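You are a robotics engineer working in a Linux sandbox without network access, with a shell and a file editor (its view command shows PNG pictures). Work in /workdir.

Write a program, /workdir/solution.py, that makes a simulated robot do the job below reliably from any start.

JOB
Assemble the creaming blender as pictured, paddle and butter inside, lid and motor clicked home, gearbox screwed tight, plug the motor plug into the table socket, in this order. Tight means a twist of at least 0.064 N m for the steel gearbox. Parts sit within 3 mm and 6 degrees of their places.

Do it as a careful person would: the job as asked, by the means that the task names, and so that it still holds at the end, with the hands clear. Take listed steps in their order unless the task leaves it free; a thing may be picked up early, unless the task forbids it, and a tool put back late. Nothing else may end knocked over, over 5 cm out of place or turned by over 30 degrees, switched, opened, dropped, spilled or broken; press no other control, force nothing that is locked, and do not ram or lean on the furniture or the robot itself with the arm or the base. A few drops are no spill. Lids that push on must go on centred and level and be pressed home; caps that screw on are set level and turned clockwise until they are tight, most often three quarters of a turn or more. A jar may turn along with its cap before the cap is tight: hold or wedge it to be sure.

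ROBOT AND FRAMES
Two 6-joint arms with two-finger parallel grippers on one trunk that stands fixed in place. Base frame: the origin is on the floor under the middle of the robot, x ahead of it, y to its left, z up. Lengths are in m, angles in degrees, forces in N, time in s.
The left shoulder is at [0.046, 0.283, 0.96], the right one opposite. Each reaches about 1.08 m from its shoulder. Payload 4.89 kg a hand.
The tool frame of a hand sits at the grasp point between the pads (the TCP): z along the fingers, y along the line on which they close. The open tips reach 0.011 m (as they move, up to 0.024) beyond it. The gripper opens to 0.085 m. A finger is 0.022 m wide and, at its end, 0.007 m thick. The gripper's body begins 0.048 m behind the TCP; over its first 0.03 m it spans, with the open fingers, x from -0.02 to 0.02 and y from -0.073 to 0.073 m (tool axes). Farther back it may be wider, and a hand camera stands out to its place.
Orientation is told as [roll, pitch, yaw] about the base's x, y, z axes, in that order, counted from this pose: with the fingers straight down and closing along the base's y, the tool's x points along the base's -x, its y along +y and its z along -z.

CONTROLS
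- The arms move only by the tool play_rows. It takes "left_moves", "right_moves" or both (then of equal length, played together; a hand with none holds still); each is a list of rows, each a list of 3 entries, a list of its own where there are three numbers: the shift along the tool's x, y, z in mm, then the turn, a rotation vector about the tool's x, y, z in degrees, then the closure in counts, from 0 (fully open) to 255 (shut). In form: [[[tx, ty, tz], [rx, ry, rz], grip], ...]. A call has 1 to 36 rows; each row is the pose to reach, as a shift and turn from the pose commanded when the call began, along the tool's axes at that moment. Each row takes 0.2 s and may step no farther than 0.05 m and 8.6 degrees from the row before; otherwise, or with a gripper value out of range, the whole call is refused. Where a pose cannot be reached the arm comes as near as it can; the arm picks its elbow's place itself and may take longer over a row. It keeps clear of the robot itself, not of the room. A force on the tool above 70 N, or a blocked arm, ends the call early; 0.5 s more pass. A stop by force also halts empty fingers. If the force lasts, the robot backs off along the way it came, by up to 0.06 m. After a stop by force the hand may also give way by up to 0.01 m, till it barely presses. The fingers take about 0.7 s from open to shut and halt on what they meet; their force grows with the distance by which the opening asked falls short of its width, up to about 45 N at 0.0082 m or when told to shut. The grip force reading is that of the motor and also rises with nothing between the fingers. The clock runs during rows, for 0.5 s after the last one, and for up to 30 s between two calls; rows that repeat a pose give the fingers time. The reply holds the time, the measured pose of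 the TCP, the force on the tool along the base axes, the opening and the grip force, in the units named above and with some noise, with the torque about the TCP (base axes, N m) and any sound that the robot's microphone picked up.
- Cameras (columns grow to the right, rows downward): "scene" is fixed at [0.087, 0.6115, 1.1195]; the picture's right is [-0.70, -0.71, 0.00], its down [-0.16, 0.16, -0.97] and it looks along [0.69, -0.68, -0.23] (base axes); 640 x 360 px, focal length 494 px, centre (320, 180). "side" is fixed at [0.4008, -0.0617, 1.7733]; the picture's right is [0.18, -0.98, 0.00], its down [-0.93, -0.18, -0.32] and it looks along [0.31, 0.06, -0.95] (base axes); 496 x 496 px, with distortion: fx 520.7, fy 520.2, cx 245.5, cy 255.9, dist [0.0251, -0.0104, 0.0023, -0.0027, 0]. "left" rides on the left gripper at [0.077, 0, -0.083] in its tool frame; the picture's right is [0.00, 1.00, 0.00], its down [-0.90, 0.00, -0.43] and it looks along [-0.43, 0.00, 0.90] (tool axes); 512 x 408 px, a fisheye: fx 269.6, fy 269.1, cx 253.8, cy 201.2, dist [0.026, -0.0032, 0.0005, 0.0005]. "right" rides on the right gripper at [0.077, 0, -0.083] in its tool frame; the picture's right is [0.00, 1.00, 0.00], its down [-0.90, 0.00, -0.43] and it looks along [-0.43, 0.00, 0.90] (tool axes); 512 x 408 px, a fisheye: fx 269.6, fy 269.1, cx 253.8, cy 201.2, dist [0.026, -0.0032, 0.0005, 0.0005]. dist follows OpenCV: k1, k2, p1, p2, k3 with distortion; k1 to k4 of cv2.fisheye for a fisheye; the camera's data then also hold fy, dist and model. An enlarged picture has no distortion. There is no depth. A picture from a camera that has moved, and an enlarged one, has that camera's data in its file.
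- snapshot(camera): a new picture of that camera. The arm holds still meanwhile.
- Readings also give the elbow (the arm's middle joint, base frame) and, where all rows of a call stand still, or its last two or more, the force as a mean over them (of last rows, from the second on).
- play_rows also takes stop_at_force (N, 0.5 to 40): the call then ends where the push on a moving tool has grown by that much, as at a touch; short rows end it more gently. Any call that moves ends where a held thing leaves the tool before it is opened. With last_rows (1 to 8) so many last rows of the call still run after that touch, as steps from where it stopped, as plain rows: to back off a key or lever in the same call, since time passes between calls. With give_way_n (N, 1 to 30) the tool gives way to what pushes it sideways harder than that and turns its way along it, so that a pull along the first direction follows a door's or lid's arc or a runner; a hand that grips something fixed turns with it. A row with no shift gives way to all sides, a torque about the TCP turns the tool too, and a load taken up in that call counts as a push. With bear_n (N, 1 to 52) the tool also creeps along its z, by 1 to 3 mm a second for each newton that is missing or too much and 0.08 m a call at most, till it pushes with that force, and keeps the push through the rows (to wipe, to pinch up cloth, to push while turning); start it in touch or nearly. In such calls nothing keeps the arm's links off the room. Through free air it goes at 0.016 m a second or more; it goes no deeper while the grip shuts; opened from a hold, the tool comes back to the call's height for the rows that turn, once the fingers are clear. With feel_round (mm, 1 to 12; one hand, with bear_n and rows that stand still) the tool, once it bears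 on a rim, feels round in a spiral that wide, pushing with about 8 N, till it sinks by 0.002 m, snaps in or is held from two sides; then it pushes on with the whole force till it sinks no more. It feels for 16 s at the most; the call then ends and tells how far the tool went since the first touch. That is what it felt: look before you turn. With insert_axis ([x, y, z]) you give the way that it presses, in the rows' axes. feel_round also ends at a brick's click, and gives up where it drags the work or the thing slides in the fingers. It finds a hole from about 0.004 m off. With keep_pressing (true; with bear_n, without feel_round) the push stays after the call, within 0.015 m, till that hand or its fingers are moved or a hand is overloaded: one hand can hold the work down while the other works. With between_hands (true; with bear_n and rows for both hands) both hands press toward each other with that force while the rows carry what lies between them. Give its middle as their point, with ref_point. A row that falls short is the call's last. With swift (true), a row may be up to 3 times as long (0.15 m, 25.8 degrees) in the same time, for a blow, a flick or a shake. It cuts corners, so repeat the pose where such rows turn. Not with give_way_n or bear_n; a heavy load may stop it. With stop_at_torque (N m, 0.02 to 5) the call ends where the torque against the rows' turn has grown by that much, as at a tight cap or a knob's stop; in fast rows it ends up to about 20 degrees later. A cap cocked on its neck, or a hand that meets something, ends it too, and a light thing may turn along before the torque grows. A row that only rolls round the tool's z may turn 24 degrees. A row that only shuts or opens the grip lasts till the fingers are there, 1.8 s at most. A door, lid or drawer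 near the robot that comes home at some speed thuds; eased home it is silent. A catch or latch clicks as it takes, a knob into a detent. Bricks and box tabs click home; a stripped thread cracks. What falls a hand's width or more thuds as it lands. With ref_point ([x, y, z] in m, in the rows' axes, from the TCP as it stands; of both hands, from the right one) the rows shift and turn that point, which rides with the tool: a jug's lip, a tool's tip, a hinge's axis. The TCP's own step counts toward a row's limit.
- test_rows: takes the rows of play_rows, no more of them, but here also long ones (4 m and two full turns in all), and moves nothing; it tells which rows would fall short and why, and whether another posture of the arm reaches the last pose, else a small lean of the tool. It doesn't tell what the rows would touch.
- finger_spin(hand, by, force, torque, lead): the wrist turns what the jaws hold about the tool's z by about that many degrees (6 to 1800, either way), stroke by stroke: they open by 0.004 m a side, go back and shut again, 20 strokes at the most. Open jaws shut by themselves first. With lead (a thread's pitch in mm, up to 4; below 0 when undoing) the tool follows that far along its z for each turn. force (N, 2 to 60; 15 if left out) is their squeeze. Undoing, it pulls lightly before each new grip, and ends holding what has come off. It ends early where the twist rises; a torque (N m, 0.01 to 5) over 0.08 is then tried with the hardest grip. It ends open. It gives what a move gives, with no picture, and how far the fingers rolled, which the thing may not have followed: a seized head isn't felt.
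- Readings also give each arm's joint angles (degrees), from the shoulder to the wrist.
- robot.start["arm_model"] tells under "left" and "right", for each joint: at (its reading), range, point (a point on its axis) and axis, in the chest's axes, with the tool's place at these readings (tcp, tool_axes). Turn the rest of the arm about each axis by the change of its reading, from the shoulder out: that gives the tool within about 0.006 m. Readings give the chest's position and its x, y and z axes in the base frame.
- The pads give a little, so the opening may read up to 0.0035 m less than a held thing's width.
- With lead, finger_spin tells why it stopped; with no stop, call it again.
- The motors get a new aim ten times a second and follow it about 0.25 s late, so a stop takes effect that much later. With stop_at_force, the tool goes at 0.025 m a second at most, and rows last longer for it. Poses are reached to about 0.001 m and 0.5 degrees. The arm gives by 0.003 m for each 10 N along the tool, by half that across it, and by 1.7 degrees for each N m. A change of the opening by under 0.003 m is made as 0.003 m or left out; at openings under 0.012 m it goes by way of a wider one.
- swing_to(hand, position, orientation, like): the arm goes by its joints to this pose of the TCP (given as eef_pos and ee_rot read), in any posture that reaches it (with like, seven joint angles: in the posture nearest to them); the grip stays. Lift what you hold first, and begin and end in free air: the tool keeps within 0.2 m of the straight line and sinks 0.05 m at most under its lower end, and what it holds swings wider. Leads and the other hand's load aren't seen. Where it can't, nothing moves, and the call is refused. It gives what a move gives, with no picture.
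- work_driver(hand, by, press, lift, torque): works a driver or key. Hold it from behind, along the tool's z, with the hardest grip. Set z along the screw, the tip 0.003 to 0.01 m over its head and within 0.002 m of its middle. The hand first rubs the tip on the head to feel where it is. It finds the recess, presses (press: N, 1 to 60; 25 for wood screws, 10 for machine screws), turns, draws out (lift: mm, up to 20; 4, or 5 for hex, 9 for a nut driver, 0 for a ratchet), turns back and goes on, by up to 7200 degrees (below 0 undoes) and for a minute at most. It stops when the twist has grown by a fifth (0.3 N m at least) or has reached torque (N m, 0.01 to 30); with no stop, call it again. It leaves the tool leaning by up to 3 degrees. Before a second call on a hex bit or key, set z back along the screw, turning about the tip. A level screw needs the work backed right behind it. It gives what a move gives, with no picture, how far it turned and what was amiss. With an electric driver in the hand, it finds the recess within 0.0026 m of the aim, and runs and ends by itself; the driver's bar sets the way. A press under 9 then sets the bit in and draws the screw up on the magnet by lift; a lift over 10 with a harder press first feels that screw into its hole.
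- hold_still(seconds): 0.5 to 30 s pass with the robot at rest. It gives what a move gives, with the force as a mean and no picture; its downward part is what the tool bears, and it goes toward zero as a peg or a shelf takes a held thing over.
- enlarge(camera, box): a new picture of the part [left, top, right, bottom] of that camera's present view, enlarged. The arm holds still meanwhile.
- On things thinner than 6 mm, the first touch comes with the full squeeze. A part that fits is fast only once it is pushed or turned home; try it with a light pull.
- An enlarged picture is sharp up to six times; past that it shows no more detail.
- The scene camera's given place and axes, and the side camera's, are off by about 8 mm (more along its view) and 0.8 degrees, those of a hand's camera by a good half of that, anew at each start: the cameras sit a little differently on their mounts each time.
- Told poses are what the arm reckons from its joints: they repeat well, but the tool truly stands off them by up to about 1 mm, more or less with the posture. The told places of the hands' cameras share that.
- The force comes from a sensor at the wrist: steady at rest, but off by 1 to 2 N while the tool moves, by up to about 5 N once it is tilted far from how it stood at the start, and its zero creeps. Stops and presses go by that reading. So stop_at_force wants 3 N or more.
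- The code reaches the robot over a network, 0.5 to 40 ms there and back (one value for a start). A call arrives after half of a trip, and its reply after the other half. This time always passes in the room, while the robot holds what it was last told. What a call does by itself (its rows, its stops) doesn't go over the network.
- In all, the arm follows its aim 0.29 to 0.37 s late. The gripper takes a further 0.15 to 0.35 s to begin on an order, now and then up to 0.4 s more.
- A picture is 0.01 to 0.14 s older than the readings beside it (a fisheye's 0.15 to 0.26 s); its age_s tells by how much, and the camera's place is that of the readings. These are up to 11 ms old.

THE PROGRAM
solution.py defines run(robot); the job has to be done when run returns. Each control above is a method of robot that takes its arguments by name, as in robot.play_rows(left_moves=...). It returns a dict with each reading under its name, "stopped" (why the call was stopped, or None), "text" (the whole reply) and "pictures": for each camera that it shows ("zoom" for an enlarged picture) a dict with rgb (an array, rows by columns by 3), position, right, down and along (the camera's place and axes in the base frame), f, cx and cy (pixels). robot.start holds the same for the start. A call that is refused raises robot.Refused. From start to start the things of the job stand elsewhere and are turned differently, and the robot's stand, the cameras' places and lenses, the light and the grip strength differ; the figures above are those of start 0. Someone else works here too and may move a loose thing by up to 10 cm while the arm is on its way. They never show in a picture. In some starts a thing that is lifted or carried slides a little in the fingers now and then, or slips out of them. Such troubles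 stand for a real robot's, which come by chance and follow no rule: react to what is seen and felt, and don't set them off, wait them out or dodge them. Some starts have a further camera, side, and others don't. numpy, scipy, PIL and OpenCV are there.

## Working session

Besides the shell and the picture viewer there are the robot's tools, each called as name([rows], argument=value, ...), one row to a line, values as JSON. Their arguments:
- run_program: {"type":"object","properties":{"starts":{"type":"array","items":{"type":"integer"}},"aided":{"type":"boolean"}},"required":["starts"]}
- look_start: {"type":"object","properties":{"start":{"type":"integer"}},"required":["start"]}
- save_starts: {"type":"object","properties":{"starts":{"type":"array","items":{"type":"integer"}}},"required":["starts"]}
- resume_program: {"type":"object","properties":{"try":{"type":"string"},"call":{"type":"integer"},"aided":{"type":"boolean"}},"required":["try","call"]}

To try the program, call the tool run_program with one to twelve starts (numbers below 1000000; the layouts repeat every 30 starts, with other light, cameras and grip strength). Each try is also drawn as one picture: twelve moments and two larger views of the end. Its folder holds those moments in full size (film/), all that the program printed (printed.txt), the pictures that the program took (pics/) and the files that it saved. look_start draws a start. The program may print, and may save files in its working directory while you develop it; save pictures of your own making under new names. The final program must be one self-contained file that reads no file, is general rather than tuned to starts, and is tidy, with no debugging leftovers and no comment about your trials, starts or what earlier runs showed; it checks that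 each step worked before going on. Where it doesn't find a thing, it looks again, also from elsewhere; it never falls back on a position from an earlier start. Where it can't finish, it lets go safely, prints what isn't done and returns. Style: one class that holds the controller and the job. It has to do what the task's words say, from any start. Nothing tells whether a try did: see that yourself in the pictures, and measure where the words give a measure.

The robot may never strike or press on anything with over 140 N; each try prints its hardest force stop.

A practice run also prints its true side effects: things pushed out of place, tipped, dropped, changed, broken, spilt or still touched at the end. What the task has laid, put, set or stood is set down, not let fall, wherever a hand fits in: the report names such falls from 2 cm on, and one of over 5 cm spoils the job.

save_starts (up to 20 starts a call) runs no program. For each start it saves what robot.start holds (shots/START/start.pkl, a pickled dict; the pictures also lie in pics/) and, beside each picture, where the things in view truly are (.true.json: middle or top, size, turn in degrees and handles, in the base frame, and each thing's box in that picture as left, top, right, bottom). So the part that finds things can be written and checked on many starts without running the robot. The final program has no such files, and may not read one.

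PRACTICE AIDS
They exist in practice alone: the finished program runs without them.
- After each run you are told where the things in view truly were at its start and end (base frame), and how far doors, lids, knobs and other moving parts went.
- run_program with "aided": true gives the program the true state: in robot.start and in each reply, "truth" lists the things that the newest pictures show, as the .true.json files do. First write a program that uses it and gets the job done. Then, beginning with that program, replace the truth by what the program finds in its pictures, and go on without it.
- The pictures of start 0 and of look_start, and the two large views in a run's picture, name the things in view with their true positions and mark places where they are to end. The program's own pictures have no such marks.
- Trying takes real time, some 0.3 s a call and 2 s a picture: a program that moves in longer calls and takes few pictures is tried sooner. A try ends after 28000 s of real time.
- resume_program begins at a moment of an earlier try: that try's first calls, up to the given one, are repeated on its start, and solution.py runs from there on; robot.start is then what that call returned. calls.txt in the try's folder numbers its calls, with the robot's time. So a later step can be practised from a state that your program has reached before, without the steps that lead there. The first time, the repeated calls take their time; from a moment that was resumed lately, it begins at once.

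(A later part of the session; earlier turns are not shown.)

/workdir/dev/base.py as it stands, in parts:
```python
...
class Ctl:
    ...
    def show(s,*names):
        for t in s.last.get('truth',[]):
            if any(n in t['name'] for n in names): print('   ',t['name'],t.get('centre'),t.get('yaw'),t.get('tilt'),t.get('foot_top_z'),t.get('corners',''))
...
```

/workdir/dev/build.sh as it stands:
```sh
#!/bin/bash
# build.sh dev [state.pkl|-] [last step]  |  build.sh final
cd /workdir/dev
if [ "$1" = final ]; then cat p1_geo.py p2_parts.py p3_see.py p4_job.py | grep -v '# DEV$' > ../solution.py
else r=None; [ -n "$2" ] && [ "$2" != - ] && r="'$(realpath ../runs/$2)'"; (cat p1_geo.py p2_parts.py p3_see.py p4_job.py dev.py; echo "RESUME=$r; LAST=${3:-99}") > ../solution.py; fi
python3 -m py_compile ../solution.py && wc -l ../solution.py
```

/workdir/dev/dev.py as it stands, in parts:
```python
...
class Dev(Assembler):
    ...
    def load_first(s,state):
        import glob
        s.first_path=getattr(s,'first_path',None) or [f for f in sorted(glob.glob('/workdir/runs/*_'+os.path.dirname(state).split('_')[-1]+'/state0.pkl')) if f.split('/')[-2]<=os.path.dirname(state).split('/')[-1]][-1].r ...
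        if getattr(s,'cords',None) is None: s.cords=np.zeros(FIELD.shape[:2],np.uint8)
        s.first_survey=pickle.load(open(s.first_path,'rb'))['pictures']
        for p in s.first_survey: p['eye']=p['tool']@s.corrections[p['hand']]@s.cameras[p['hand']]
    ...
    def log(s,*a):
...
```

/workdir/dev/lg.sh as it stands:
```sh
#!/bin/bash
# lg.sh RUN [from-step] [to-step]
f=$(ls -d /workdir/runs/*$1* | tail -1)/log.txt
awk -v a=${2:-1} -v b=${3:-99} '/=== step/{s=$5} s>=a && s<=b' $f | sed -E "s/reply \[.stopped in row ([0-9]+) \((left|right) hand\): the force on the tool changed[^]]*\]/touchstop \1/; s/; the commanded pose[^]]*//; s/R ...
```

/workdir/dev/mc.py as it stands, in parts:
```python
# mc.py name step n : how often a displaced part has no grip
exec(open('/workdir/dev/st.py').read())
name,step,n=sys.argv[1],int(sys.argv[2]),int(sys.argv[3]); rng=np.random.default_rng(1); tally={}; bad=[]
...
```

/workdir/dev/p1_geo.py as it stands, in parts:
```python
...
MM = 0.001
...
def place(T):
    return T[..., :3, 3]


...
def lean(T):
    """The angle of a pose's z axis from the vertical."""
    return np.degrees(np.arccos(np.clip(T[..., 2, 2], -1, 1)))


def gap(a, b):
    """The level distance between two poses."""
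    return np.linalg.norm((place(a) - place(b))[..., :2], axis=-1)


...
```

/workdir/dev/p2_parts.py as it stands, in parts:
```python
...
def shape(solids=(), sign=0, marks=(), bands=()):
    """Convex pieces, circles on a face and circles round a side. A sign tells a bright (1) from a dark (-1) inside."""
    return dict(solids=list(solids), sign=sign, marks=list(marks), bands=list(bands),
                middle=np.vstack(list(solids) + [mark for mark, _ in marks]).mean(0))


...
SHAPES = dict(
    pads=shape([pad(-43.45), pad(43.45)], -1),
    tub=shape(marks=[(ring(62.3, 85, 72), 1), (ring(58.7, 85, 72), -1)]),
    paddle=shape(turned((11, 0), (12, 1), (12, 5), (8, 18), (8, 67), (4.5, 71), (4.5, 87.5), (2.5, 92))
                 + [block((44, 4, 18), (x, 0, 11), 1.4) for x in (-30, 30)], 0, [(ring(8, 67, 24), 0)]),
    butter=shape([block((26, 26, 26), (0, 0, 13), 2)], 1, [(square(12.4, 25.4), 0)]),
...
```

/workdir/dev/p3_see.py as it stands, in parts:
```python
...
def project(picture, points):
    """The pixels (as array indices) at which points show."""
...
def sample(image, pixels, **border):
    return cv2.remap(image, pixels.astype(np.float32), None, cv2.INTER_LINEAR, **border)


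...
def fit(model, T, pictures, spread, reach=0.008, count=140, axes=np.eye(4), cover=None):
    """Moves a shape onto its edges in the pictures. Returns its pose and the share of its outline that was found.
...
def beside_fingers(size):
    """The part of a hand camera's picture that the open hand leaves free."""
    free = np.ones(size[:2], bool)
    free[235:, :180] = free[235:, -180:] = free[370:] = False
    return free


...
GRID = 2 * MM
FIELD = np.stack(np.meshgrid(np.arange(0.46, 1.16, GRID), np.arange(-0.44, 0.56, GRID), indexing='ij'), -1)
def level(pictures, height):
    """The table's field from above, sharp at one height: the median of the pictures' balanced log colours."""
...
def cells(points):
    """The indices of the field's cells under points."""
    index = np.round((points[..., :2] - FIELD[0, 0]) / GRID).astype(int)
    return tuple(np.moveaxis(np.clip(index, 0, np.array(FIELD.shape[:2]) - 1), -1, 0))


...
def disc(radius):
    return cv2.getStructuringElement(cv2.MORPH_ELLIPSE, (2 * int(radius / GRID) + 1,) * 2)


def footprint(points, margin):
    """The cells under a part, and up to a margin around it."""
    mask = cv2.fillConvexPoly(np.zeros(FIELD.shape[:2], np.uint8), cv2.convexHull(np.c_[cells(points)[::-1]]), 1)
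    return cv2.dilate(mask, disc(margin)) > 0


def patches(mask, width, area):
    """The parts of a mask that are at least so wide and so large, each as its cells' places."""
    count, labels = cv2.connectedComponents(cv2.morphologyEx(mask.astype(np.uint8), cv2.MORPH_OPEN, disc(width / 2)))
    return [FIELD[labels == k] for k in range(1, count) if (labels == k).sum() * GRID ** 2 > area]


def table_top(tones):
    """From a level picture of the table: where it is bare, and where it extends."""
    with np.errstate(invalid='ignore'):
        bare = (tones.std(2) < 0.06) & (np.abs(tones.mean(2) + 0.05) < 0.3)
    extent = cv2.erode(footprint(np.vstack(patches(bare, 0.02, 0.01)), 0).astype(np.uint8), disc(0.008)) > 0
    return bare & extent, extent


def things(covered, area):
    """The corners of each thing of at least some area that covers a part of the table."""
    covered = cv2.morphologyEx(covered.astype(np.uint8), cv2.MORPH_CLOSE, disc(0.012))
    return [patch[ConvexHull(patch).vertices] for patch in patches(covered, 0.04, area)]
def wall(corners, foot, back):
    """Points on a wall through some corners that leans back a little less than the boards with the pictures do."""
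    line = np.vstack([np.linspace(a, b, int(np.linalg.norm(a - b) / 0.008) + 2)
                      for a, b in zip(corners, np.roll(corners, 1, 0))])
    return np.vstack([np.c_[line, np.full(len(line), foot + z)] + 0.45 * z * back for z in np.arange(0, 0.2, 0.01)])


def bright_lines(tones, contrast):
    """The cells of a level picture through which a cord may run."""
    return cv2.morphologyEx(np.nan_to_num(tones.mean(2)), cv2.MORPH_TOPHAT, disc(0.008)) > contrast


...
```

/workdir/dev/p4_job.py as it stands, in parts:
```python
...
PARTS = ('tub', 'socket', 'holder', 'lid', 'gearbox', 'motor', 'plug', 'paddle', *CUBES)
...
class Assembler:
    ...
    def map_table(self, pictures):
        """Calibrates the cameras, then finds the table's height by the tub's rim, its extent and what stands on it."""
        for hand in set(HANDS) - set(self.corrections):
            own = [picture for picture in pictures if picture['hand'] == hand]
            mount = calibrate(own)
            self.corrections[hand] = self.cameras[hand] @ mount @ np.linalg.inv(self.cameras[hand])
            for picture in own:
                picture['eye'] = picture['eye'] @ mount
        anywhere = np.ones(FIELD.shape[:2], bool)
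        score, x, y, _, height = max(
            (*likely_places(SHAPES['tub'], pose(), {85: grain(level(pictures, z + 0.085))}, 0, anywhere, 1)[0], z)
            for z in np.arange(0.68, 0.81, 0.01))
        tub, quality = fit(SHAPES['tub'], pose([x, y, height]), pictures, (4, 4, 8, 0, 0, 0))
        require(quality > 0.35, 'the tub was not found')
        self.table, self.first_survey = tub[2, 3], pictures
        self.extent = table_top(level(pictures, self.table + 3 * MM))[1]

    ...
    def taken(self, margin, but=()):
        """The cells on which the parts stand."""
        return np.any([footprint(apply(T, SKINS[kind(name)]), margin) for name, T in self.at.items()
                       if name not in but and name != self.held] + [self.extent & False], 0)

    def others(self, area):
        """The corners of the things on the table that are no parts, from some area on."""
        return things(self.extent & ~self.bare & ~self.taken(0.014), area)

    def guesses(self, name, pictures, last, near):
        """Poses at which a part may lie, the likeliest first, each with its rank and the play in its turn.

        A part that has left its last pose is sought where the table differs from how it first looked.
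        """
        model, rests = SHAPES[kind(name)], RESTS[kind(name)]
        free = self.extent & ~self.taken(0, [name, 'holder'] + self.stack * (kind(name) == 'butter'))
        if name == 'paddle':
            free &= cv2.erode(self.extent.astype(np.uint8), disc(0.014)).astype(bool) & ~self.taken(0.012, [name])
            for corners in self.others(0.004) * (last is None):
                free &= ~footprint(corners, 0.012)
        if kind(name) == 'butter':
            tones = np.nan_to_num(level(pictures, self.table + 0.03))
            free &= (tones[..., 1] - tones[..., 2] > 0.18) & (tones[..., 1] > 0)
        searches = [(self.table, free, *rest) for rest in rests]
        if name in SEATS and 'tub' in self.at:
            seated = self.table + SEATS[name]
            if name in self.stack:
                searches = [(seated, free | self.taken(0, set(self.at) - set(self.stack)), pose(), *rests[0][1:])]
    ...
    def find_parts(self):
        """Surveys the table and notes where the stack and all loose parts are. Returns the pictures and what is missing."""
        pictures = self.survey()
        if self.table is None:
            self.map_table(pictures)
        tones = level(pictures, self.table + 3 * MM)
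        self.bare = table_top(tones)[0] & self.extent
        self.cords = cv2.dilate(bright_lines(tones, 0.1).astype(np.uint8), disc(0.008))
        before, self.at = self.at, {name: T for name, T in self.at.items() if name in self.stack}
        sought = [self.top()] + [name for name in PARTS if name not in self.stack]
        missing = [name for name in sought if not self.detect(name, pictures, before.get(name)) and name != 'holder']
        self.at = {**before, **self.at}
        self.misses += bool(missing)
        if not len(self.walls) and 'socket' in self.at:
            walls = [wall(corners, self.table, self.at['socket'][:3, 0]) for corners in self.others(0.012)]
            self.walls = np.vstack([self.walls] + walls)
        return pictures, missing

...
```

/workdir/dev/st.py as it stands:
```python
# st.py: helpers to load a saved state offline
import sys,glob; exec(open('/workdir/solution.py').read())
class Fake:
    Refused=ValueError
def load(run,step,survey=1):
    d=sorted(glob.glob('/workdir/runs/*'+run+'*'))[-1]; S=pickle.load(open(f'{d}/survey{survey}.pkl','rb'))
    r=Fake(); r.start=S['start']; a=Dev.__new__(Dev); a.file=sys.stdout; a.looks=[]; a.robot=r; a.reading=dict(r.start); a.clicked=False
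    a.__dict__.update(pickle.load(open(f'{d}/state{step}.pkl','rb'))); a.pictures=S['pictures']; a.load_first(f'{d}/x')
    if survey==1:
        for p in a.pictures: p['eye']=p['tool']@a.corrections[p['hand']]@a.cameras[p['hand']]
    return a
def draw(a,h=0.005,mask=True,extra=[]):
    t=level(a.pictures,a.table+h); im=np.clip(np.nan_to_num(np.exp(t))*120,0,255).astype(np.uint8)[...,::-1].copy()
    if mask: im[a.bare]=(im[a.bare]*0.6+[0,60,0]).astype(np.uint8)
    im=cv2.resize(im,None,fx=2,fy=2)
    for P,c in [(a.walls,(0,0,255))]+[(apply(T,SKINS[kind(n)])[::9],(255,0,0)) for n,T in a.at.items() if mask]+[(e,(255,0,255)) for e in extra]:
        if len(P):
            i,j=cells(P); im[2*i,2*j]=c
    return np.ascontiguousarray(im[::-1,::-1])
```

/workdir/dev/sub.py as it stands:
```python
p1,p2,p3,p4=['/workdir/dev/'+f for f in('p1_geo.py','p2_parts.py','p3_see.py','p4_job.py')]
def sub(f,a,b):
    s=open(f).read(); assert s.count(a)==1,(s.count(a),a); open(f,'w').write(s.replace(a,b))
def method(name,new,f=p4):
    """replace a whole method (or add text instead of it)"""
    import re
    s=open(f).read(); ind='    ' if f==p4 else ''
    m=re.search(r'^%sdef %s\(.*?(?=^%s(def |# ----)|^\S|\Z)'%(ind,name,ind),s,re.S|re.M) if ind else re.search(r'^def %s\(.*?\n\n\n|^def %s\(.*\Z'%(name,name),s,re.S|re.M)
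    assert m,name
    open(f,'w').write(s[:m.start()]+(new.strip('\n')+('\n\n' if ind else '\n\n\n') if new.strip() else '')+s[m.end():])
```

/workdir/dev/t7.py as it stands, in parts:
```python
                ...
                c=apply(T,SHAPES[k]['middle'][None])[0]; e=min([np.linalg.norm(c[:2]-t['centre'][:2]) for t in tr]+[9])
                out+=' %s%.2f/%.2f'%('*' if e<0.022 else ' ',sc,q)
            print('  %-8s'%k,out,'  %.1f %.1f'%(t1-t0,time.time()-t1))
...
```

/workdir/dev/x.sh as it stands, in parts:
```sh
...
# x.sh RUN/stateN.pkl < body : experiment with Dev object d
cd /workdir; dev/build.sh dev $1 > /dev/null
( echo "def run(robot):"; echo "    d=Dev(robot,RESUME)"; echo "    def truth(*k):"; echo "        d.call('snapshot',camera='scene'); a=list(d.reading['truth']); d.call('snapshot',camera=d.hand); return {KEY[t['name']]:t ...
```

View /tmp/a.png

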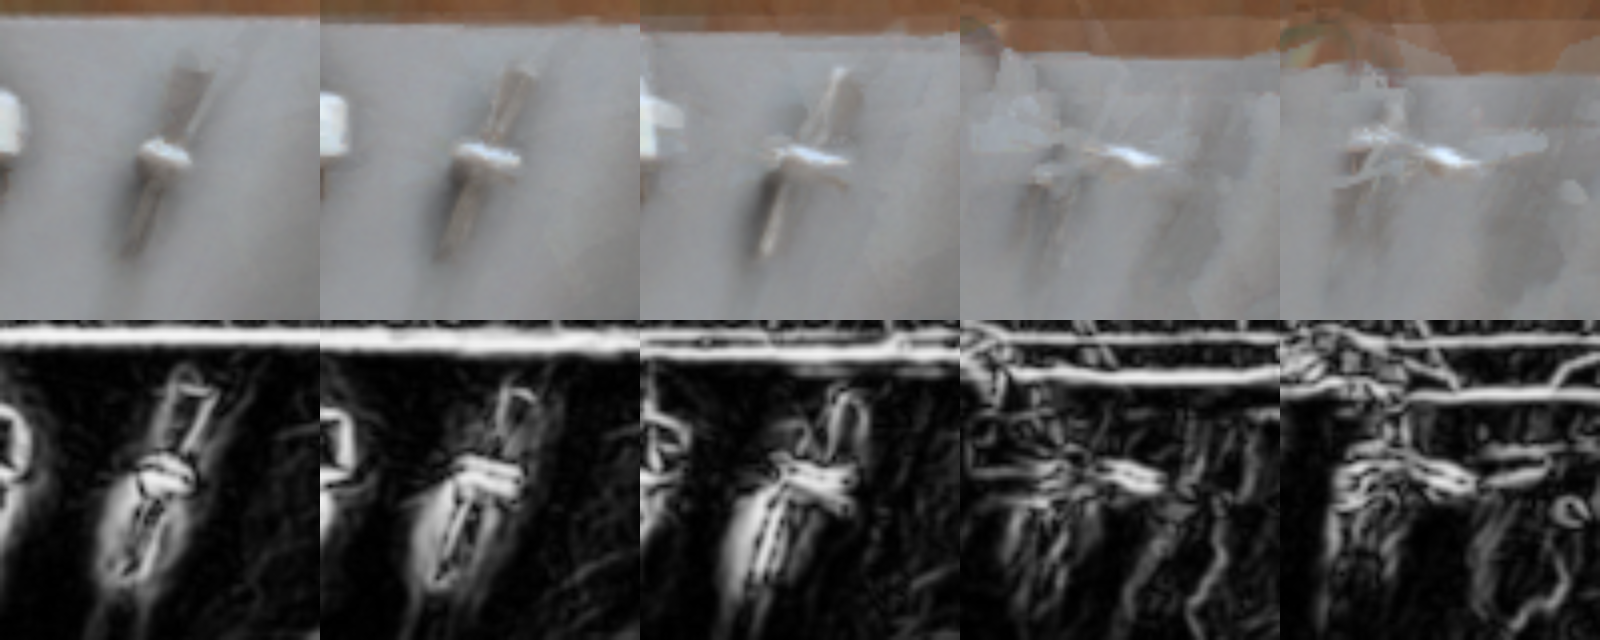

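```bash
cd /workdir; cat > dev/t11.py <<'E'
exec(open('/workdir/dev/st.py').read())
cv2.setNumThreads(1)
runs=sorted(r for r in glob.glob('/workdir/runs/*') if os.path.exists(r+'/state0.pkl') and os.path.exists(r+'/state1.pkl') and r.split('/')[-1]>='014')
for r in runs[int(sys.argv[1])::2]:
    n=r.split('/')[-1]; a=load(n,1,1); a.file=open('/dev/null','w'); at=dict(a.at); line=n
    a.bare=table_top(level(a.pictures,a.table+3*MM))[0]&a.extent
    for name in ('gearbox','paddle'):
        a.at={k:at[k] for k in PARTS[:PARTS.index(name)] if k in at}
        G=a.guesses(name,a.pictures,None,False); line+=' |'+name
        near=[(k,g,p) for k,g,p in G if gap(g,at[name])<0.025 and lean(g)<5][:2]
        far=[(k,g,p) for k,g,p in G if not(gap(g,at[name])<0.025 and lean(g)<5)][:6]
        line+=' '+str([(k,round(gap(g,at[name])*1e3)) for k,g,p in near])
        for sp,reach in ((4,.008),(7,.013)):
            f=lambda L:max([fit(SHAPES[name],g,a.pictures,(sp,sp,1.5,0,0,p),reach,count=60)[1] for k,g,p in L]+[0])
            line+=' %.2f/%.2f'%(f(near),f(far))
    print(line,flush=True)
E
export OMP_NUM_THREADS=1 OPENBLAS_NUM_THREADS=1; (python3 dev/t11.py 0 > /tmp/o0 & python3 dev/t11.py 1 > /tmp/o1; wait); sort /tmp/o0 /tmp/o1
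```

```text
014_start67 |gearbox [(0, 1)] 0.53/0.37 0.53/0.37 |paddle [(0, 1)] 0.45/0.33 0.45/0.34
014_start68 |gearbox [(0, 1)] 0.55/0.41 0.55/0.41 |paddle [(0, 2)] 0.48/0.31 0.48/0.31
014_start69 |gearbox [(0, 2), (8, 14)] 0.61/0.43 0.61/0.43 |paddle [(0, 3)] 0.56/0.30 0.56/0.31
014_start70 |gearbox [(0, 2), (10, 14)] 0.57/0.46 0.57/0.46 |paddle [(0, 2)] 0.56/0.20 0.55/0.22
014_start71 |gearbox [(0, 1), (9, 16)] 0.57/0.44 0.57/0.44 |paddle [(4, 24), (8, 2)] 0.43/0.33 0.43/0.33
014_start72 |gearbox [(0, 1)] 0.51/0.36 0.51/0.36 |paddle [(0, 0)] 0.41/0.24 0.41/0.25
014_start73 |gearbox [(0, 1), (15, 15)] 0.61/0.43 0.61/0.43 |paddle [(4, 3)] 0.54/0.24 0.54/0.25
014_start74 |gearbox [(0, 0)] 0.58/0.44 0.58/0.44 |paddle [(0, 1)] 0.49/0.32 0.49/0.31
015_start75 |gearbox [(0, 1), (19, 15)] 0.52/0.37 0.52/0.37 |paddle [(0, 0), (13, 16)] 0.39/0.32 0.39/0.33
015_start76 |gearbox [(0, 1), (14, 16)] 0.60/0.44 0.60/0.44 |paddle [(0, 1)] 0.49/0.34 0.49/0.36
015_start77 |gearbox [(0, 0), (16, 15)] 0.55/0.42 0.55/0.42 |paddle [(5, 1), (6, 14)] 0.44/0.26 0.44/0.27
015_start78 |gearbox [(0, 1), (7, 16)] 0.48/0.37 0.48/0.37 |paddle [(0, 1)] 0.53/0.31 0.53/0.30
015_start79 |gearbox [(0, 2), (12, 13)] 0.58/0.44 0.58/0.44 |paddle [(1, 1), (11, 16)] 0.46/0.29 0.46/0.30
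015_start80 |gearbox [(0, 1)] 0.51/0.38 0.51/0.38 |paddle [(0, 1)] 0.48/0.21 0.48/0.21
015_start81 |gearbox [(0, 0)] 0.64/0.45 0.64/0.45 |paddle [(0, 1)] 0.49/0.29 0.49/0.29
015_start82 |gearbox [(0, 1), (7, 16)] 0.61/0.44 0.61/0.44 |paddle [(0, 1)] 0.46/0.27 0.46/0.27
018_start81 |gearbox [(0, 1)] 0.63/0.46 0.63/0.46 |paddle [(0, 2)] 0.47/0.32 0.47/0.32
018_start82 |gearbox [(0, 1), (8, 16)] 0.61/0.43 0.61/0.43 |paddle [(0, 1)] 0.46/0.27 0.46/0.27
018_start83 |gearbox [(0, 2), (10, 13)] 0.53/0.35 0.53/0.36 |paddle [(0, 2)] 0.47/0.27 0.46/0.26
018_start84 |gearbox [(0, 2)] 0.53/0.40 0.53/0.40 |paddle [(0, 2), (6, 16)] 0.47/0.26 0.47/0.26
018_start85 |gearbox [(0, 1)] 0.57/0.45 0.57/0.45 |paddle [(0, 2), (9, 13)] 0.42/0.22 0.42/0.22
018_start86 |gearbox [(0, 1), (16, 15)] 0.60/0.43 0.60/0.43 |paddle [(0, 1)] 0.53/0.32 0.53/0.32
018_start87 |gearbox [(0, 0), (15, 15)] 0.55/0.40 0.55/0.40 |paddle [(0, 2)] 0.53/0.28 0.53/0.28
018_start88 |gearbox [(0, 2), (17, 13)] 0.56/0.43 0.56/0.42 |paddle [(0, 1)] 0.49/0.31 0.49/0.31
018_start89 |gearbox [(0, 2), (12, 13)] 0.42/0.31 0.42/0.31 |paddle [(0, 3)] 0.40/0.19 0.40/0.21
024_start62 |gearbox [(0, 1), (12, 15)] 0.59/0.43 0.59/0.44 |paddle [] 0.00/0.25 0.00/0.26
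024_start63 |gearbox [(0, 1)] 0.60/0.44 0.60/0.44 |paddle [(0, 1)] 0.60/0.32 0.60/0.32
024_start64 |gearbox [(0, 1)] 0.44/0.35 0.44/0.35 |paddle [(3, 10)] 0.25/0.27 0.26/0.30
024_start65 |gearbox [(0, 1), (13, 14)] 0.55/0.41 0.55/0.41 |paddle [(1, 2)] 0.48/0.30 0.48/0.30
024_start66 |gearbox [(0, 2)] 0.42/0.34 0.42/0.34 |paddle [(0, 1)] 0.39/0.28 0.39/0.28
024_start70 |gearbox [(0, 2), (9, 14)] 0.59/0.48 0.59/0.48 |paddle [(0, 2)] 0.56/0.21 0.56/0.21
024_start74 |gearbox [(0, 0), (18, 15)] 0.58/0.43 0.58/0.43 |paddle [(0, 1)] 0.48/0.32 0.48/0.34
024_start90 |gearbox [(0, 0)] 0.53/0.40 0.53/0.40 |paddle [(0, 2)] 0.42/0.26 0.42/0.26
024_start91 |gearbox [(0, 1), (8, 16)] 0.50/0.38 0.50/0.38 |paddle [(0, 0)] 0.41/0.30 0.41/0.30
```

```bash
cd /workdir; dev/lg.sh 024_start62 0 2; python3 - <<'E'
exec(open('/workdir/dev/st.py').read())
a=load('024_start62',1,1); print(a.at['paddle']); cv2.imwrite('/tmp/a.png',draw(a,0.003))
E
```

```text
#0 === step 0 find the parts
#19 survey 12
#19 detect tub 1 [0.59] 0 0
#19 detect socket 4 [0.44 0.23 0.23 0.12] 0 0
#19 detect holder 3 [0.48 0.25 0.19] 0 0
#19 detect lid 6 [0.47 0.2 0.17 0.17] 0 0
#19 detect gearbox 6 [0.58 0.43 0.28 0.27] 0 0
#19 detect motor 3 [0.68 0.26 0.17] 1 92
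#19 detect plug 2 [0.55 0.42] 0 0
#19 detect paddle 12 [0.47 0.28 0.25 0.21] 0 0
#19 detect butter 1 1 [0.54] 0 0
#19 detect butter 2 1 [0.56] 0 0
#19 === step 1 make room
#19 === step 2 fit the paddle
#19 grip paddle 1.92 ('left', ([6., 75., 28., 134., 88., -3.]), 30)
#21 measure paddle q 0.63 moved [0.2 1.2 0.7] [0 0. -0.1] ERR [1.2 1.5 -2.3] tilt 0.0/0
#24 grasp paddle 0.0158 44.9
#25 lifted [-0.2, -0.5, -0.4] [0.03, 0.0, 0.05] [-0.01 0 1. ]
#27 measure tub q 0.80 moved [0.3 0.1 1.4] [0. 0 -0.] ERR [0.5 0.9 -0.8] tilt 0.0/0
#29 held paddle q 0.73 moved [0.1 -0.2 -0.3] [0.7 1.5 -0.9] ERR [1.6 0.8 -2.2] tilt 2.0/2
#29 measure tub q 0.69 moved [0.1 -0.3 0 ] [0. 0 -0.] ERR [0.7 0.6 -0.8] tilt 0.0/0
#31 held paddle q 0.73 moved [0.2 0.2 -0.3] [0.1 -0.4 0.1] ERR [0.5 0.9 -2. ] tilt 0.7/1
#31 measure tub q 0.69 moved [-0.2 0.2 0.2] [0. 0 0.] ERR [0.4 0.8 -0.6] tilt 0.0/0
#34 touchstop 19 [-0.2, -0.8, 0.7]
#34 touch paddle -0.7
#38 measure paddle q 0.65 moved [-0.2 0.5 -0.2] [0. 0 0.4] ERR [0.3 1.4 -1.2] tilt 0.0/0
#40 measure tub q 0.70 moved [0.3 -0.7 0.1] [0. 0 0.] ERR [0.5 0.7 -0.6] tilt 0.0/0
[[ 0.9881  0.1541 -0.      1.046 ]
 [-0.1541  0.9881  0.      0.1812]
 [ 0.     -0.      1.      0.737 ]
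 [ 0.      0.      0.      1.    ]]
```

View /tmp/a.png

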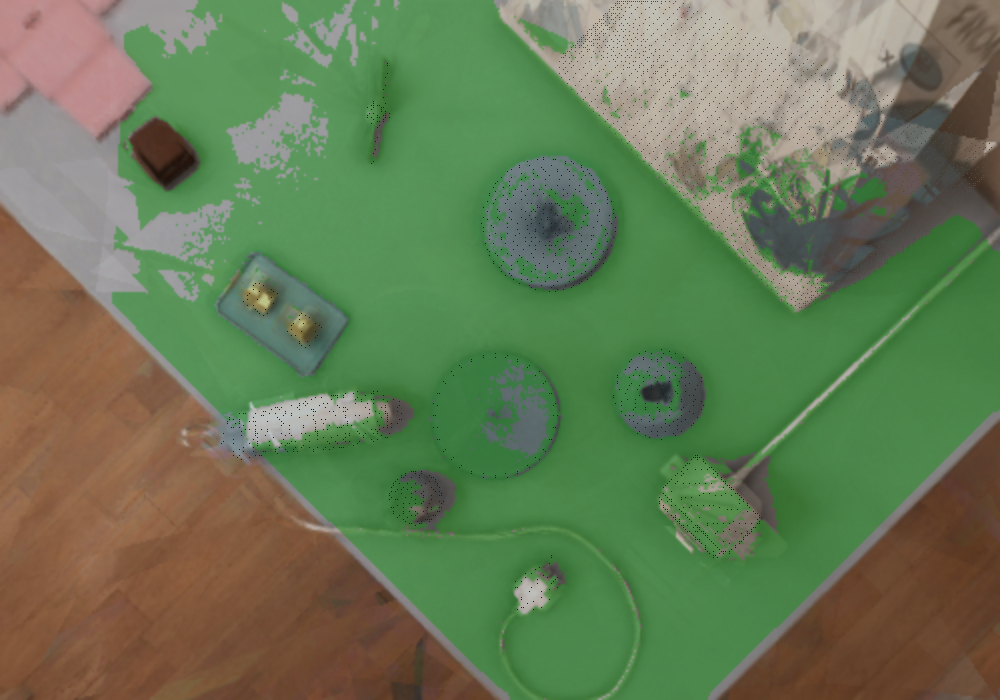

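```bash
cd /workdir; python3 - <<'E'
exec(open('/workdir/dev/sub.py').read())
method('table_top','''
def table_top(tones):
    """From a level picture of the table: where it is bare, and where it extends. Its light may change slowly."""
    blur = lambda image: cv2.GaussianBlur(image.astype(np.float32), (0, 0), 0.04 / GRID)
    tones, light = np.nan_to_num(tones, nan=-9), 0
    for _ in range(3):
        bare = ((tones - light).std(2) < 0.06) & (np.abs((tones - light).mean(2) + 0.05) < 0.3)
        light = blur(tones * bare[..., None]) / (blur(bare)[..., None] + 0.1)
    extent = cv2.erode(footprint(np.vstack(patches(bare, 0.02, 0.01)), 0).astype(np.uint8), disc(0.008)) > 0
    return bare & extent, extent
''',p3)
E
dev/build.sh dev; python3 - <<'E'
exec(open('/workdir/dev/st.py').read())
out=[]
for r in ('024_start62','024_start64','024_start66','018_start89','018_start84','024_start70'):
    a=load(r,1,1); level(a.pictures,0.68+0.085); tones=level(a.pictures,a.table+3*MM); old=a.bare; oe=a.extent
    a.bare,a.extent=table_top(tones)
    im=np.clip(np.nan_to_num(np.exp(tones))*120,0,255).astype(np.uint8)[...,::-1].copy()
    im[a.bare]=(im[a.bare]*0.6+[0,60,0]).astype(np.uint8); im[a.bare&~old]=(0,200,255); im[~a.bare&old]=(255,0,0)
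    for c in a.others(0.004): cv2.polylines(im,[np.c_[cells(c)[::-1]]],True,(0,0,255))
    out.append(im[::-1,::-1])
cv2.imwrite('/tmp/a.png',np.vstack([np.hstack(out[:3]),np.hstack(out[3:])]))
E
```

```text
1621 ../solution.py
```

View /tmp/a.png

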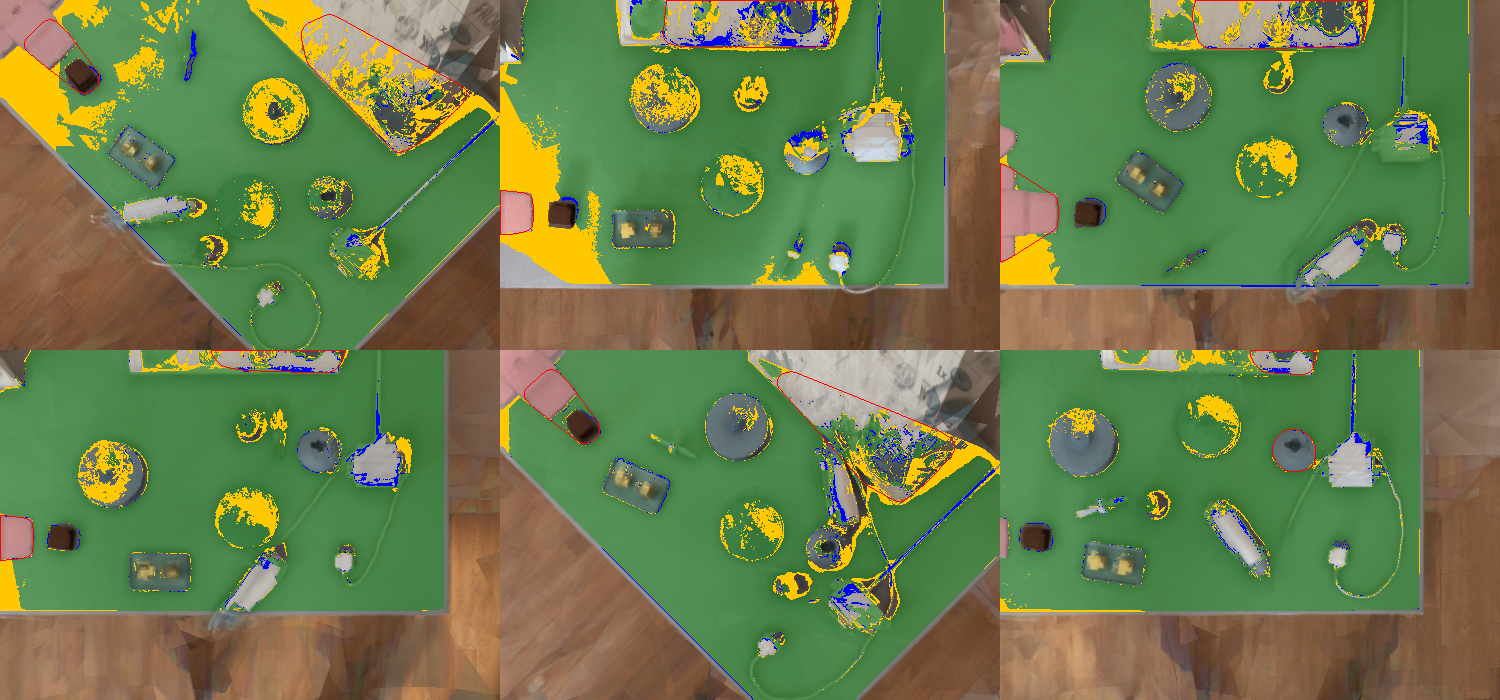

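```bash
cd /workdir; grep -h "detect holder" runs/02[4]*/log.txt runs/018*/log.txt | awk '{print $6,$7}' | tr '\n' ' '; python3 - <<'E'
exec(open('/workdir/dev/sub.py').read())
method('table_top','''
def table_top(tones):
    """From a level picture of the table: where it is bare, and where it extends. The light may vary over it."""
    x, y = np.moveaxis(FIELD - FIELD.mean((0, 1)), -1, 0)
    terms = np.dstack([x * 0 + 1, x, y, x * x, x * y, y * y])
    rest = tones = np.nan_to_num(tones, nan=-9)
    for tint, shine in ((0.06, 0.2), (0.05, 0.18), (0.04, 0.16), (0.04, 0.16)):
        bare = (rest.std(2) < tint) & (rest.mean(2) > -0.35) & (rest.mean(2) < shine)
        rest = tones - terms @ np.linalg.lstsq(terms[bare], tones[bare], rcond=None)[0]
    extent = cv2.erode(footprint(np.vstack(patches(bare, 0.02, 0.01)), 0).astype(np.uint8), disc(0.008)) > 0
    return bare & extent, extent
''',p3)
E
dev/build.sh dev; cat > /tmp/bare.py <<'E'
exec(open('/workdir/dev/st.py').read())
out=[]
for r in sys.argv[1:]:
    a=load(r,1,1); level(a.pictures,0.68+0.085); tones=level(a.pictures,a.table+3*MM); old=a.bare; oe=a.extent
    a.bare,a.extent=table_top(tones)
    im=np.clip(np.nan_to_num(np.exp(tones))*120,0,255).astype(np.uint8)[...,::-1].copy()
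    im[a.bare]=(im[a.bare]*0.6+[0,60,0]).astype(np.uint8); im[a.bare&~old]=(0,200,255); im[~a.bare&old]=(255,0,0)
    for c in a.others(0.004): cv2.polylines(im,[np.c_[cells(c)[::-1]]],True,(0,0,255))
    for c in a.others(0.012): cv2.polylines(im,[np.c_[cells(c)[::-1]]],True,(255,0,255),2)
    out.append(im[::-1,::-1])
cv2.imwrite('/tmp/a.png',np.vstack([np.hstack(out[i:i+3]) for i in range(0,len(out),3)]))
E
python3 /tmp/bare.py 024_start62 024_start64 024_start66 018_start89 018_start84 024_start70 015_start75 015_start78 014_start72
```

```text
[0.48 0.25 [0.56] 0 [0.43 0.25 [0.43 0.14 [0.43 0.14 [0.43 0.2 [0.46 0.21 [0.43 0.22 [0.33 0.33 [0.43 0.27 [0.46 0.19 [0.48 0.23 [0.41 0.23 [0.38 0.2 [0.52 0.2 [0.44 0.26 [0.43 0.24 [0.47 0.25 [0.46 0.3 [0.46 0.2 [0.45 0.22 [0.46 0.18 [0.47 0.2 [0.4 0.25 [0.38 0.25 1622 ../solution.py
```

View /tmp/a.png

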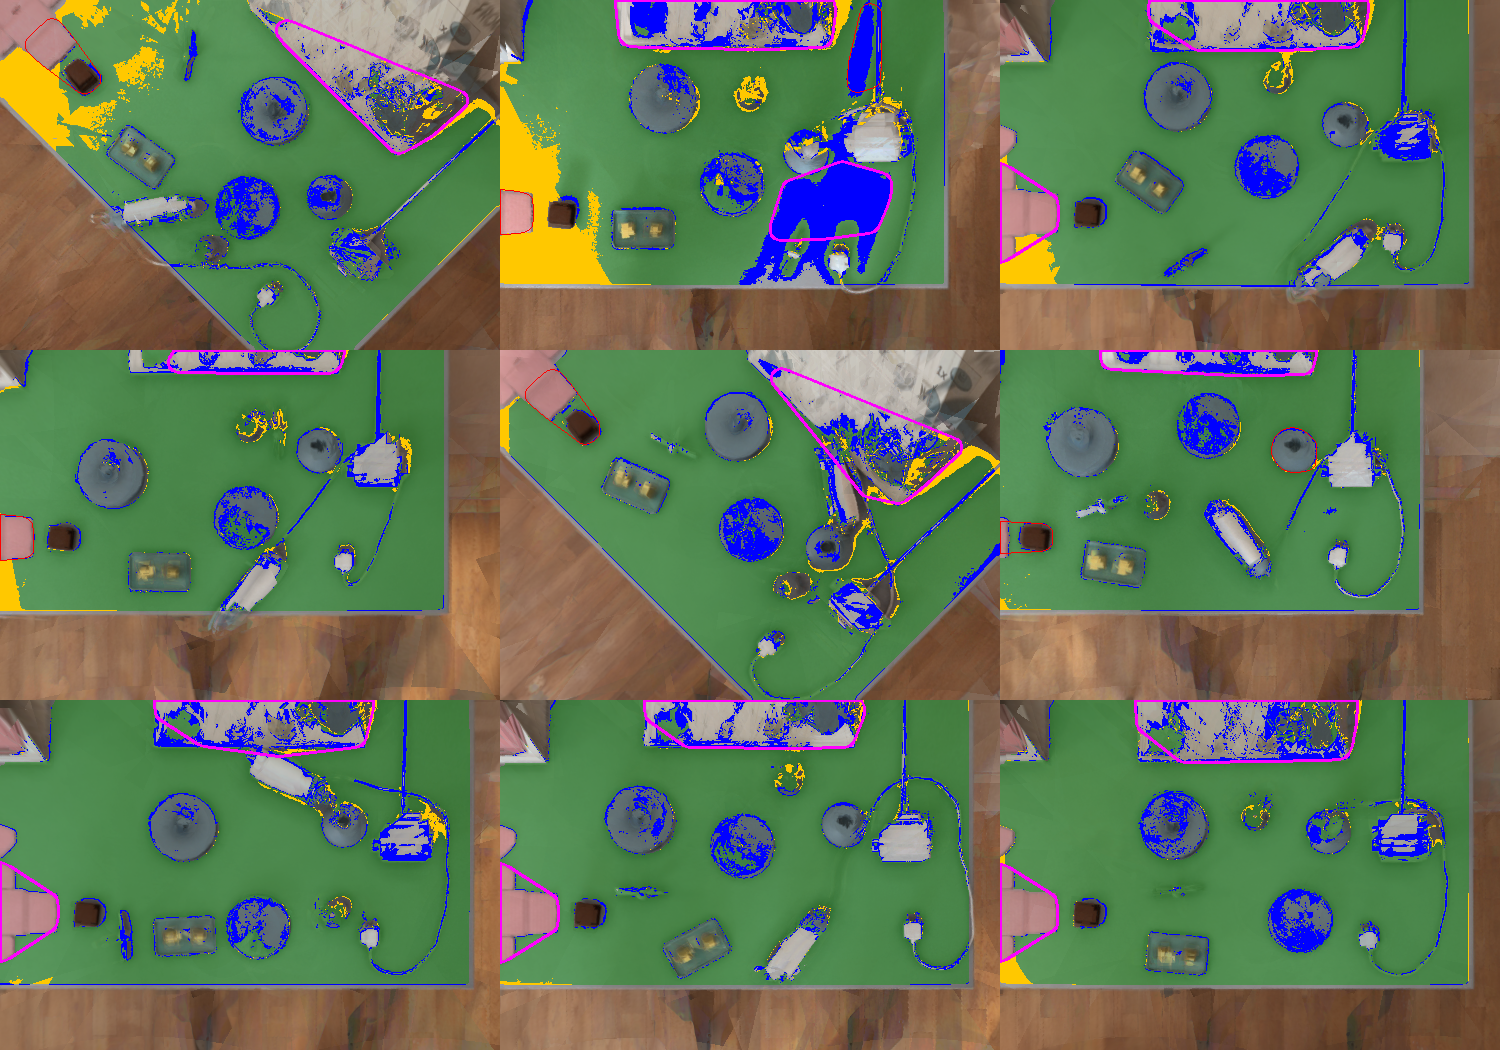

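```bash
cd /workdir; cat > /tmp/iqr.py <<'E'
exec(open('/workdir/dev/st.py').read())
out=[]
for r in sys.argv[1:]:
    a=load(r,1,1); level(a.pictures,0.68+0.085); tones=level(a.pictures,a.table+3*MM)
    points = np.dstack([FIELD, np.full(FIELD.shape[:2], a.table)])
    V=np.array([sample(p['tones'],project(p,points),borderValue=[np.nan]*3) for p in a.pictures])
    F=V-np.array([cv2.GaussianBlur(v,(0,0),3) for v in V])
    import warnings; warnings.simplefilter('ignore')
    d1=np.nanmedian(np.abs(V-tones).mean(3),0); d2=np.nanmedian(np.abs(F-np.nanmedian(F,0)).mean(3),0)
    im=np.clip(np.nan_to_num(np.exp(tones))*120,0,255).astype(np.uint8)[...,::-1].copy()
    g=lambda x,s:cv2.applyColorMap(np.clip(np.nan_to_num(x)*255/s,0,255).astype(np.uint8),cv2.COLORMAP_JET)
    out.append(np.hstack([x[::-1,::-1] for x in (im,g(d1,.3),g(cv2.GaussianBlur(np.nan_to_num(d2),(0,0),4),.04))]))
cv2.imwrite('/tmp/a.png',np.vstack(out))
E
python3 /tmp/iqr.py 024_start62 024_start64 018_start89 015_start78
```

```text
(no output)
```

View /tmp/a.png

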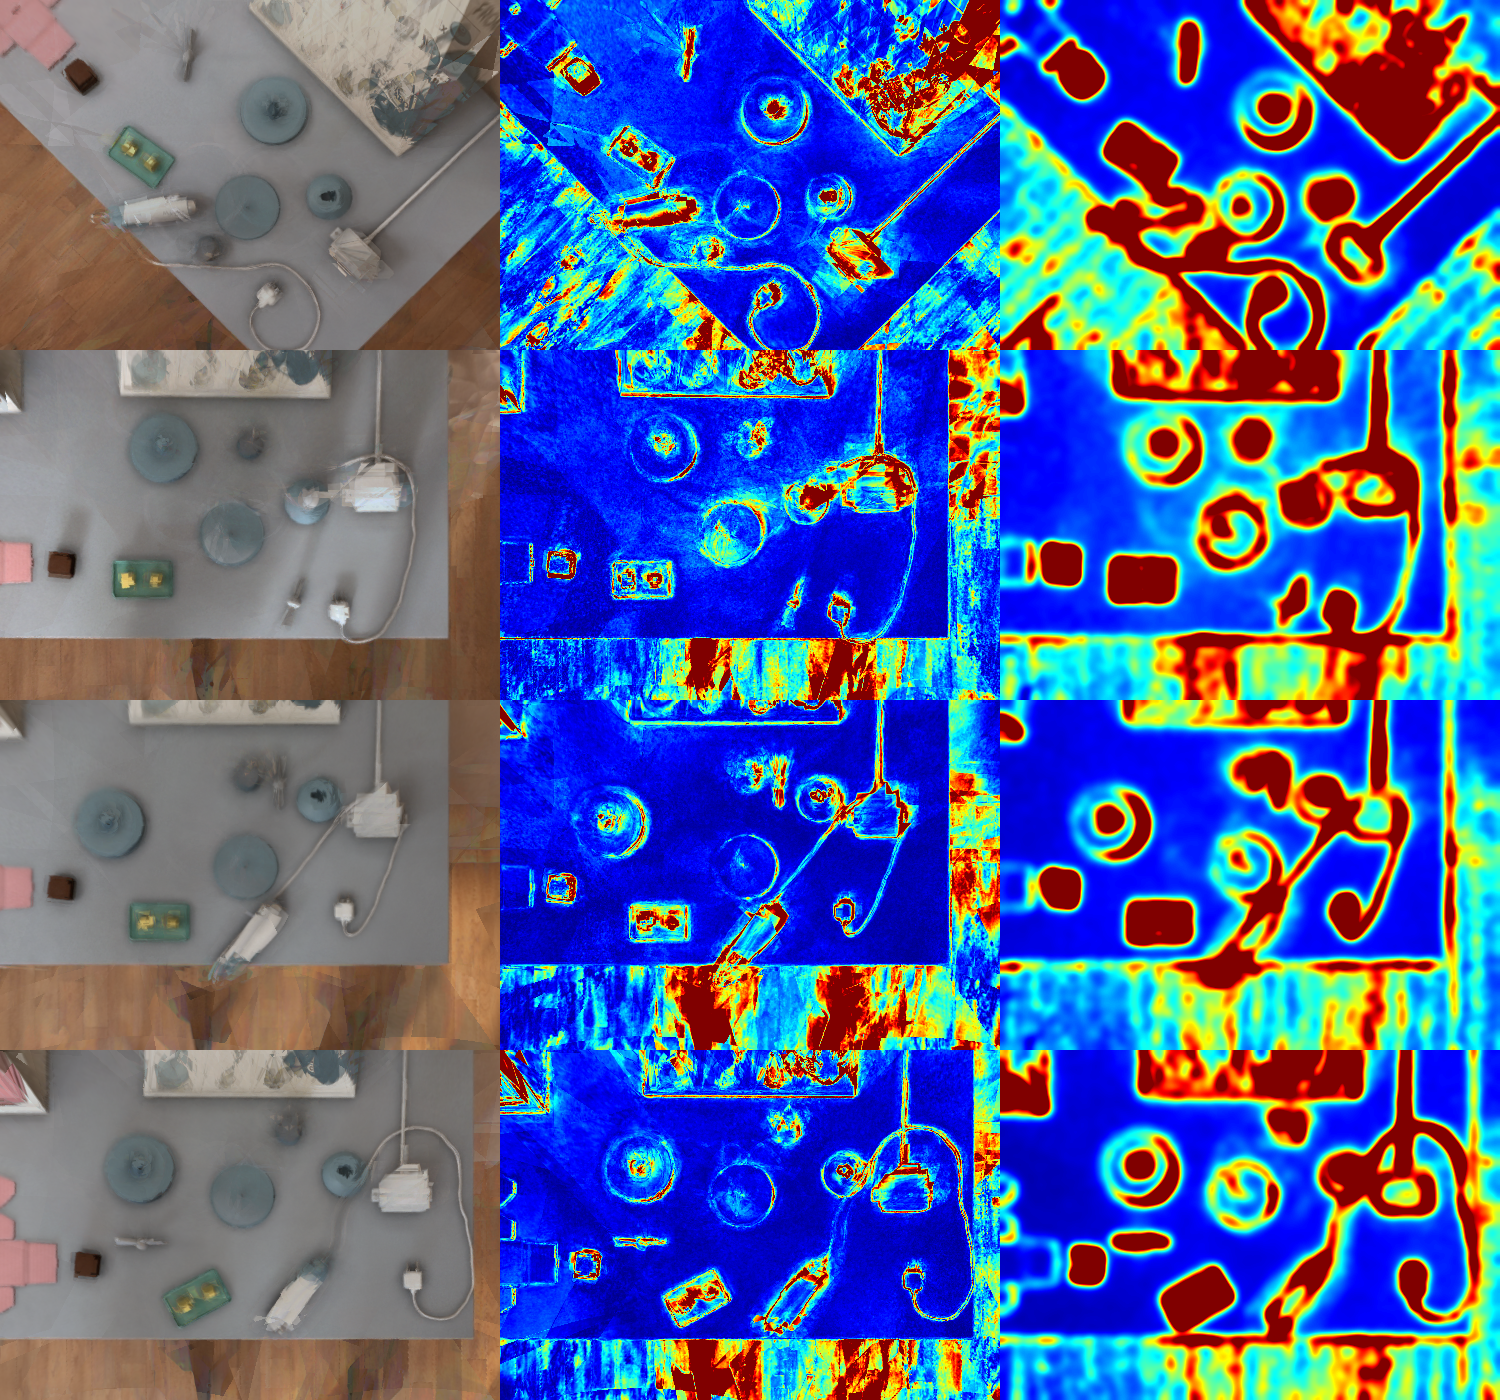

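```bash
cd /workdir; python3 - <<'E'
exec(open('/workdir/dev/sub.py').read())
method('level','''
def from_above(pictures, height):
    """Each picture's balanced log colours on the table's field at one height, NaN where it does not show."""
    points = np.dstack([FIELD, np.full(FIELD.shape[:2], height)])
    views = []
    for picture in pictures:
        if 'tones' not in picture:
            tones = np.log(picture['rgb'].astype(np.float32) + 4)
            tones[~beside_fingers(tones.shape)] = np.nan
            picture['tones'] = tones - np.nanmedian(sample(tones, project(picture, points[110:250, 130:360]),
                                                           borderValue=[np.nan] * 3), (0, 1))
        views.append(sample(picture['tones'], project(picture, points), borderValue=[np.nan] * 3))
    return np.array(views)


def median(views):
    count = np.isfinite(views).sum(0, keepdims=True)
    return np.take_along_axis(np.sort(views, 0), np.vstack([(count - 1) // 2, count // 2]) % len(views), 0).mean(0)


def level(pictures, height):
    """The table's field from above, sharp at one height."""
    return median(from_above(pictures, height))


def relief(pictures, height):
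    """How much more than usual the pictures disagree in their detail at one height, as they do where things stand."""
    detail = np.array([view - cv2.GaussianBlur(view, (0, 0), 3) for view in from_above(pictures, height)])
    spread = cv2.GaussianBlur(np.nan_to_num(median(np.abs(detail - median(detail)).mean(3)), nan=1), (0, 0), 3)
    return spread / np.percentile(spread[110:250, 130:360], 25)
''',p3)
method('table_top','''
def table_top(pictures, height):
    """Where the table is bare, in light or shade, and where it extends."""
    tones, flat = np.nan_to_num(level(pictures, height + 3 * MM), nan=-9), relief(pictures, height) < 2.2
    bare = (tones.std(2) < np.where(flat, 0.08, 0.06)) & (np.abs(tones.mean(2) + 0.05) < np.where(flat, 0.8, 0.3))
    extent = cv2.erode(footprint(np.vstack(patches(bare, 0.02, 0.01)), 0).astype(np.uint8), disc(0.008)) > 0
    return bare & extent, extent
''',p3)
method('things','''
def things(covered):
    """The corners of each large thing that covers a part of the table."""
    covered = cv2.morphologyEx(covered.astype(np.uint8), cv2.MORPH_CLOSE, disc(0.012))
    return [patch[ConvexHull(patch).vertices] for patch in patches(covered, 0.04, 0.004)]
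''',p3)
method('others','''
    def map_boards(self, pictures):
        """Notes the boards that lean at the back of the table, well behind the socket."""
        back = self.at['socket'][:3, 0]
        behind = (FIELD - place(self.at['socket'])[:2]) @ back[:2] > 0.17
        boards = things((relief(pictures, self.table) > 3.5) & behind & self.extent & ~self.taken(0.022))
        self.walls = np.vstack([np.zeros((0, 3))] + [wall(corners, self.table, back) for corners in boards])
''')
sub(p4,"""            for corners in self.others(0.004) * (last is None):
                free &= ~footprint(corners, 0.012)""","""            if last is None and self.misses % 2 == 0:
                for corners in things(self.extent & ~self.bare & ~self.taken(0.014)):
                    free &= ~footprint(corners, 0.012)""")
sub(p4,"self.extent = table_top(level(pictures, self.table + 3 * MM))[1]","self.extent = table_top(pictures, self.table)[1]")
sub(p4,"""        tones = level(pictures, self.table + 3 * MM)
        self.bare = table_top(tones)[0] & self.extent
        self.cords = cv2.dilate(bright_lines(tones, 0.1).astype(np.uint8), disc(0.008))
""","""        self.bare = table_top(pictures, self.table)[0] & self.extent
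        self.cords = cv2.dilate(bright_lines(level(pictures, self.table + 3 * MM), 0.1).astype(np.uint8), disc(0.008))
""")
sub(p4,"""        if not len(self.walls) and 'socket' in self.at:
            walls = [wall(corners, self.table, self.at['socket'][:3, 0]) for corners in self.others(0.012)]
            self.walls = np.vstack([self.walls] + walls)
""","""        if not len(self.walls) and not missing:
            self.map_boards(pictures)
""")
E
dev/build.sh dev; cat > /tmp/bare.py <<'E'
exec(open('/workdir/dev/st.py').read())
out=[]
runs=sorted(r.split('/')[-1] for r in glob.glob('/workdir/runs/*') if os.path.exists(r+'/state0.pkl') and os.path.exists(r+'/state1.pkl') and r.split('/')[-1]>='014')
runs=list({r.split('_')[1]:r for r in runs}.values())
for r in runs:
    a=load(r,1,1); level(a.pictures,0.68+0.085); tones=level(a.pictures,a.table+3*MM); old=a.bare; oe=a.extent
    a.bare,a.extent=table_top(a.pictures,a.table); a.map_boards(a.pictures)
    im=np.clip(np.nan_to_num(np.exp(tones))*120,0,255).astype(np.uint8)[...,::-1].copy()
    im[a.bare]=(im[a.bare]*0.6+[0,60,0]).astype(np.uint8); im[a.bare&~old]=(0,200,255); im[~a.bare&old]=(255,0,0)
    w=a.walls[a.walls[:,2]<a.table+.005]
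    for i,j in zip(*cells(w)): cv2.circle(im,(int(j),int(i)),3,(255,0,255),-1)
    im=cv2.resize(im[::-1,::-1],(320,224),interpolation=cv2.INTER_AREA); cv2.putText(im,r[-2:],(4,216),0,.6,(255,255,255),1); out.append(im)
out+=[im*0]*(-len(out)%5)
cv2.imwrite('/tmp/a.png',np.vstack([np.hstack(out[i:i+5]) for i in range(0,len(out),5)]))
E
python3 /tmp/bare.py
```

```text
1635 ../solution.py
```

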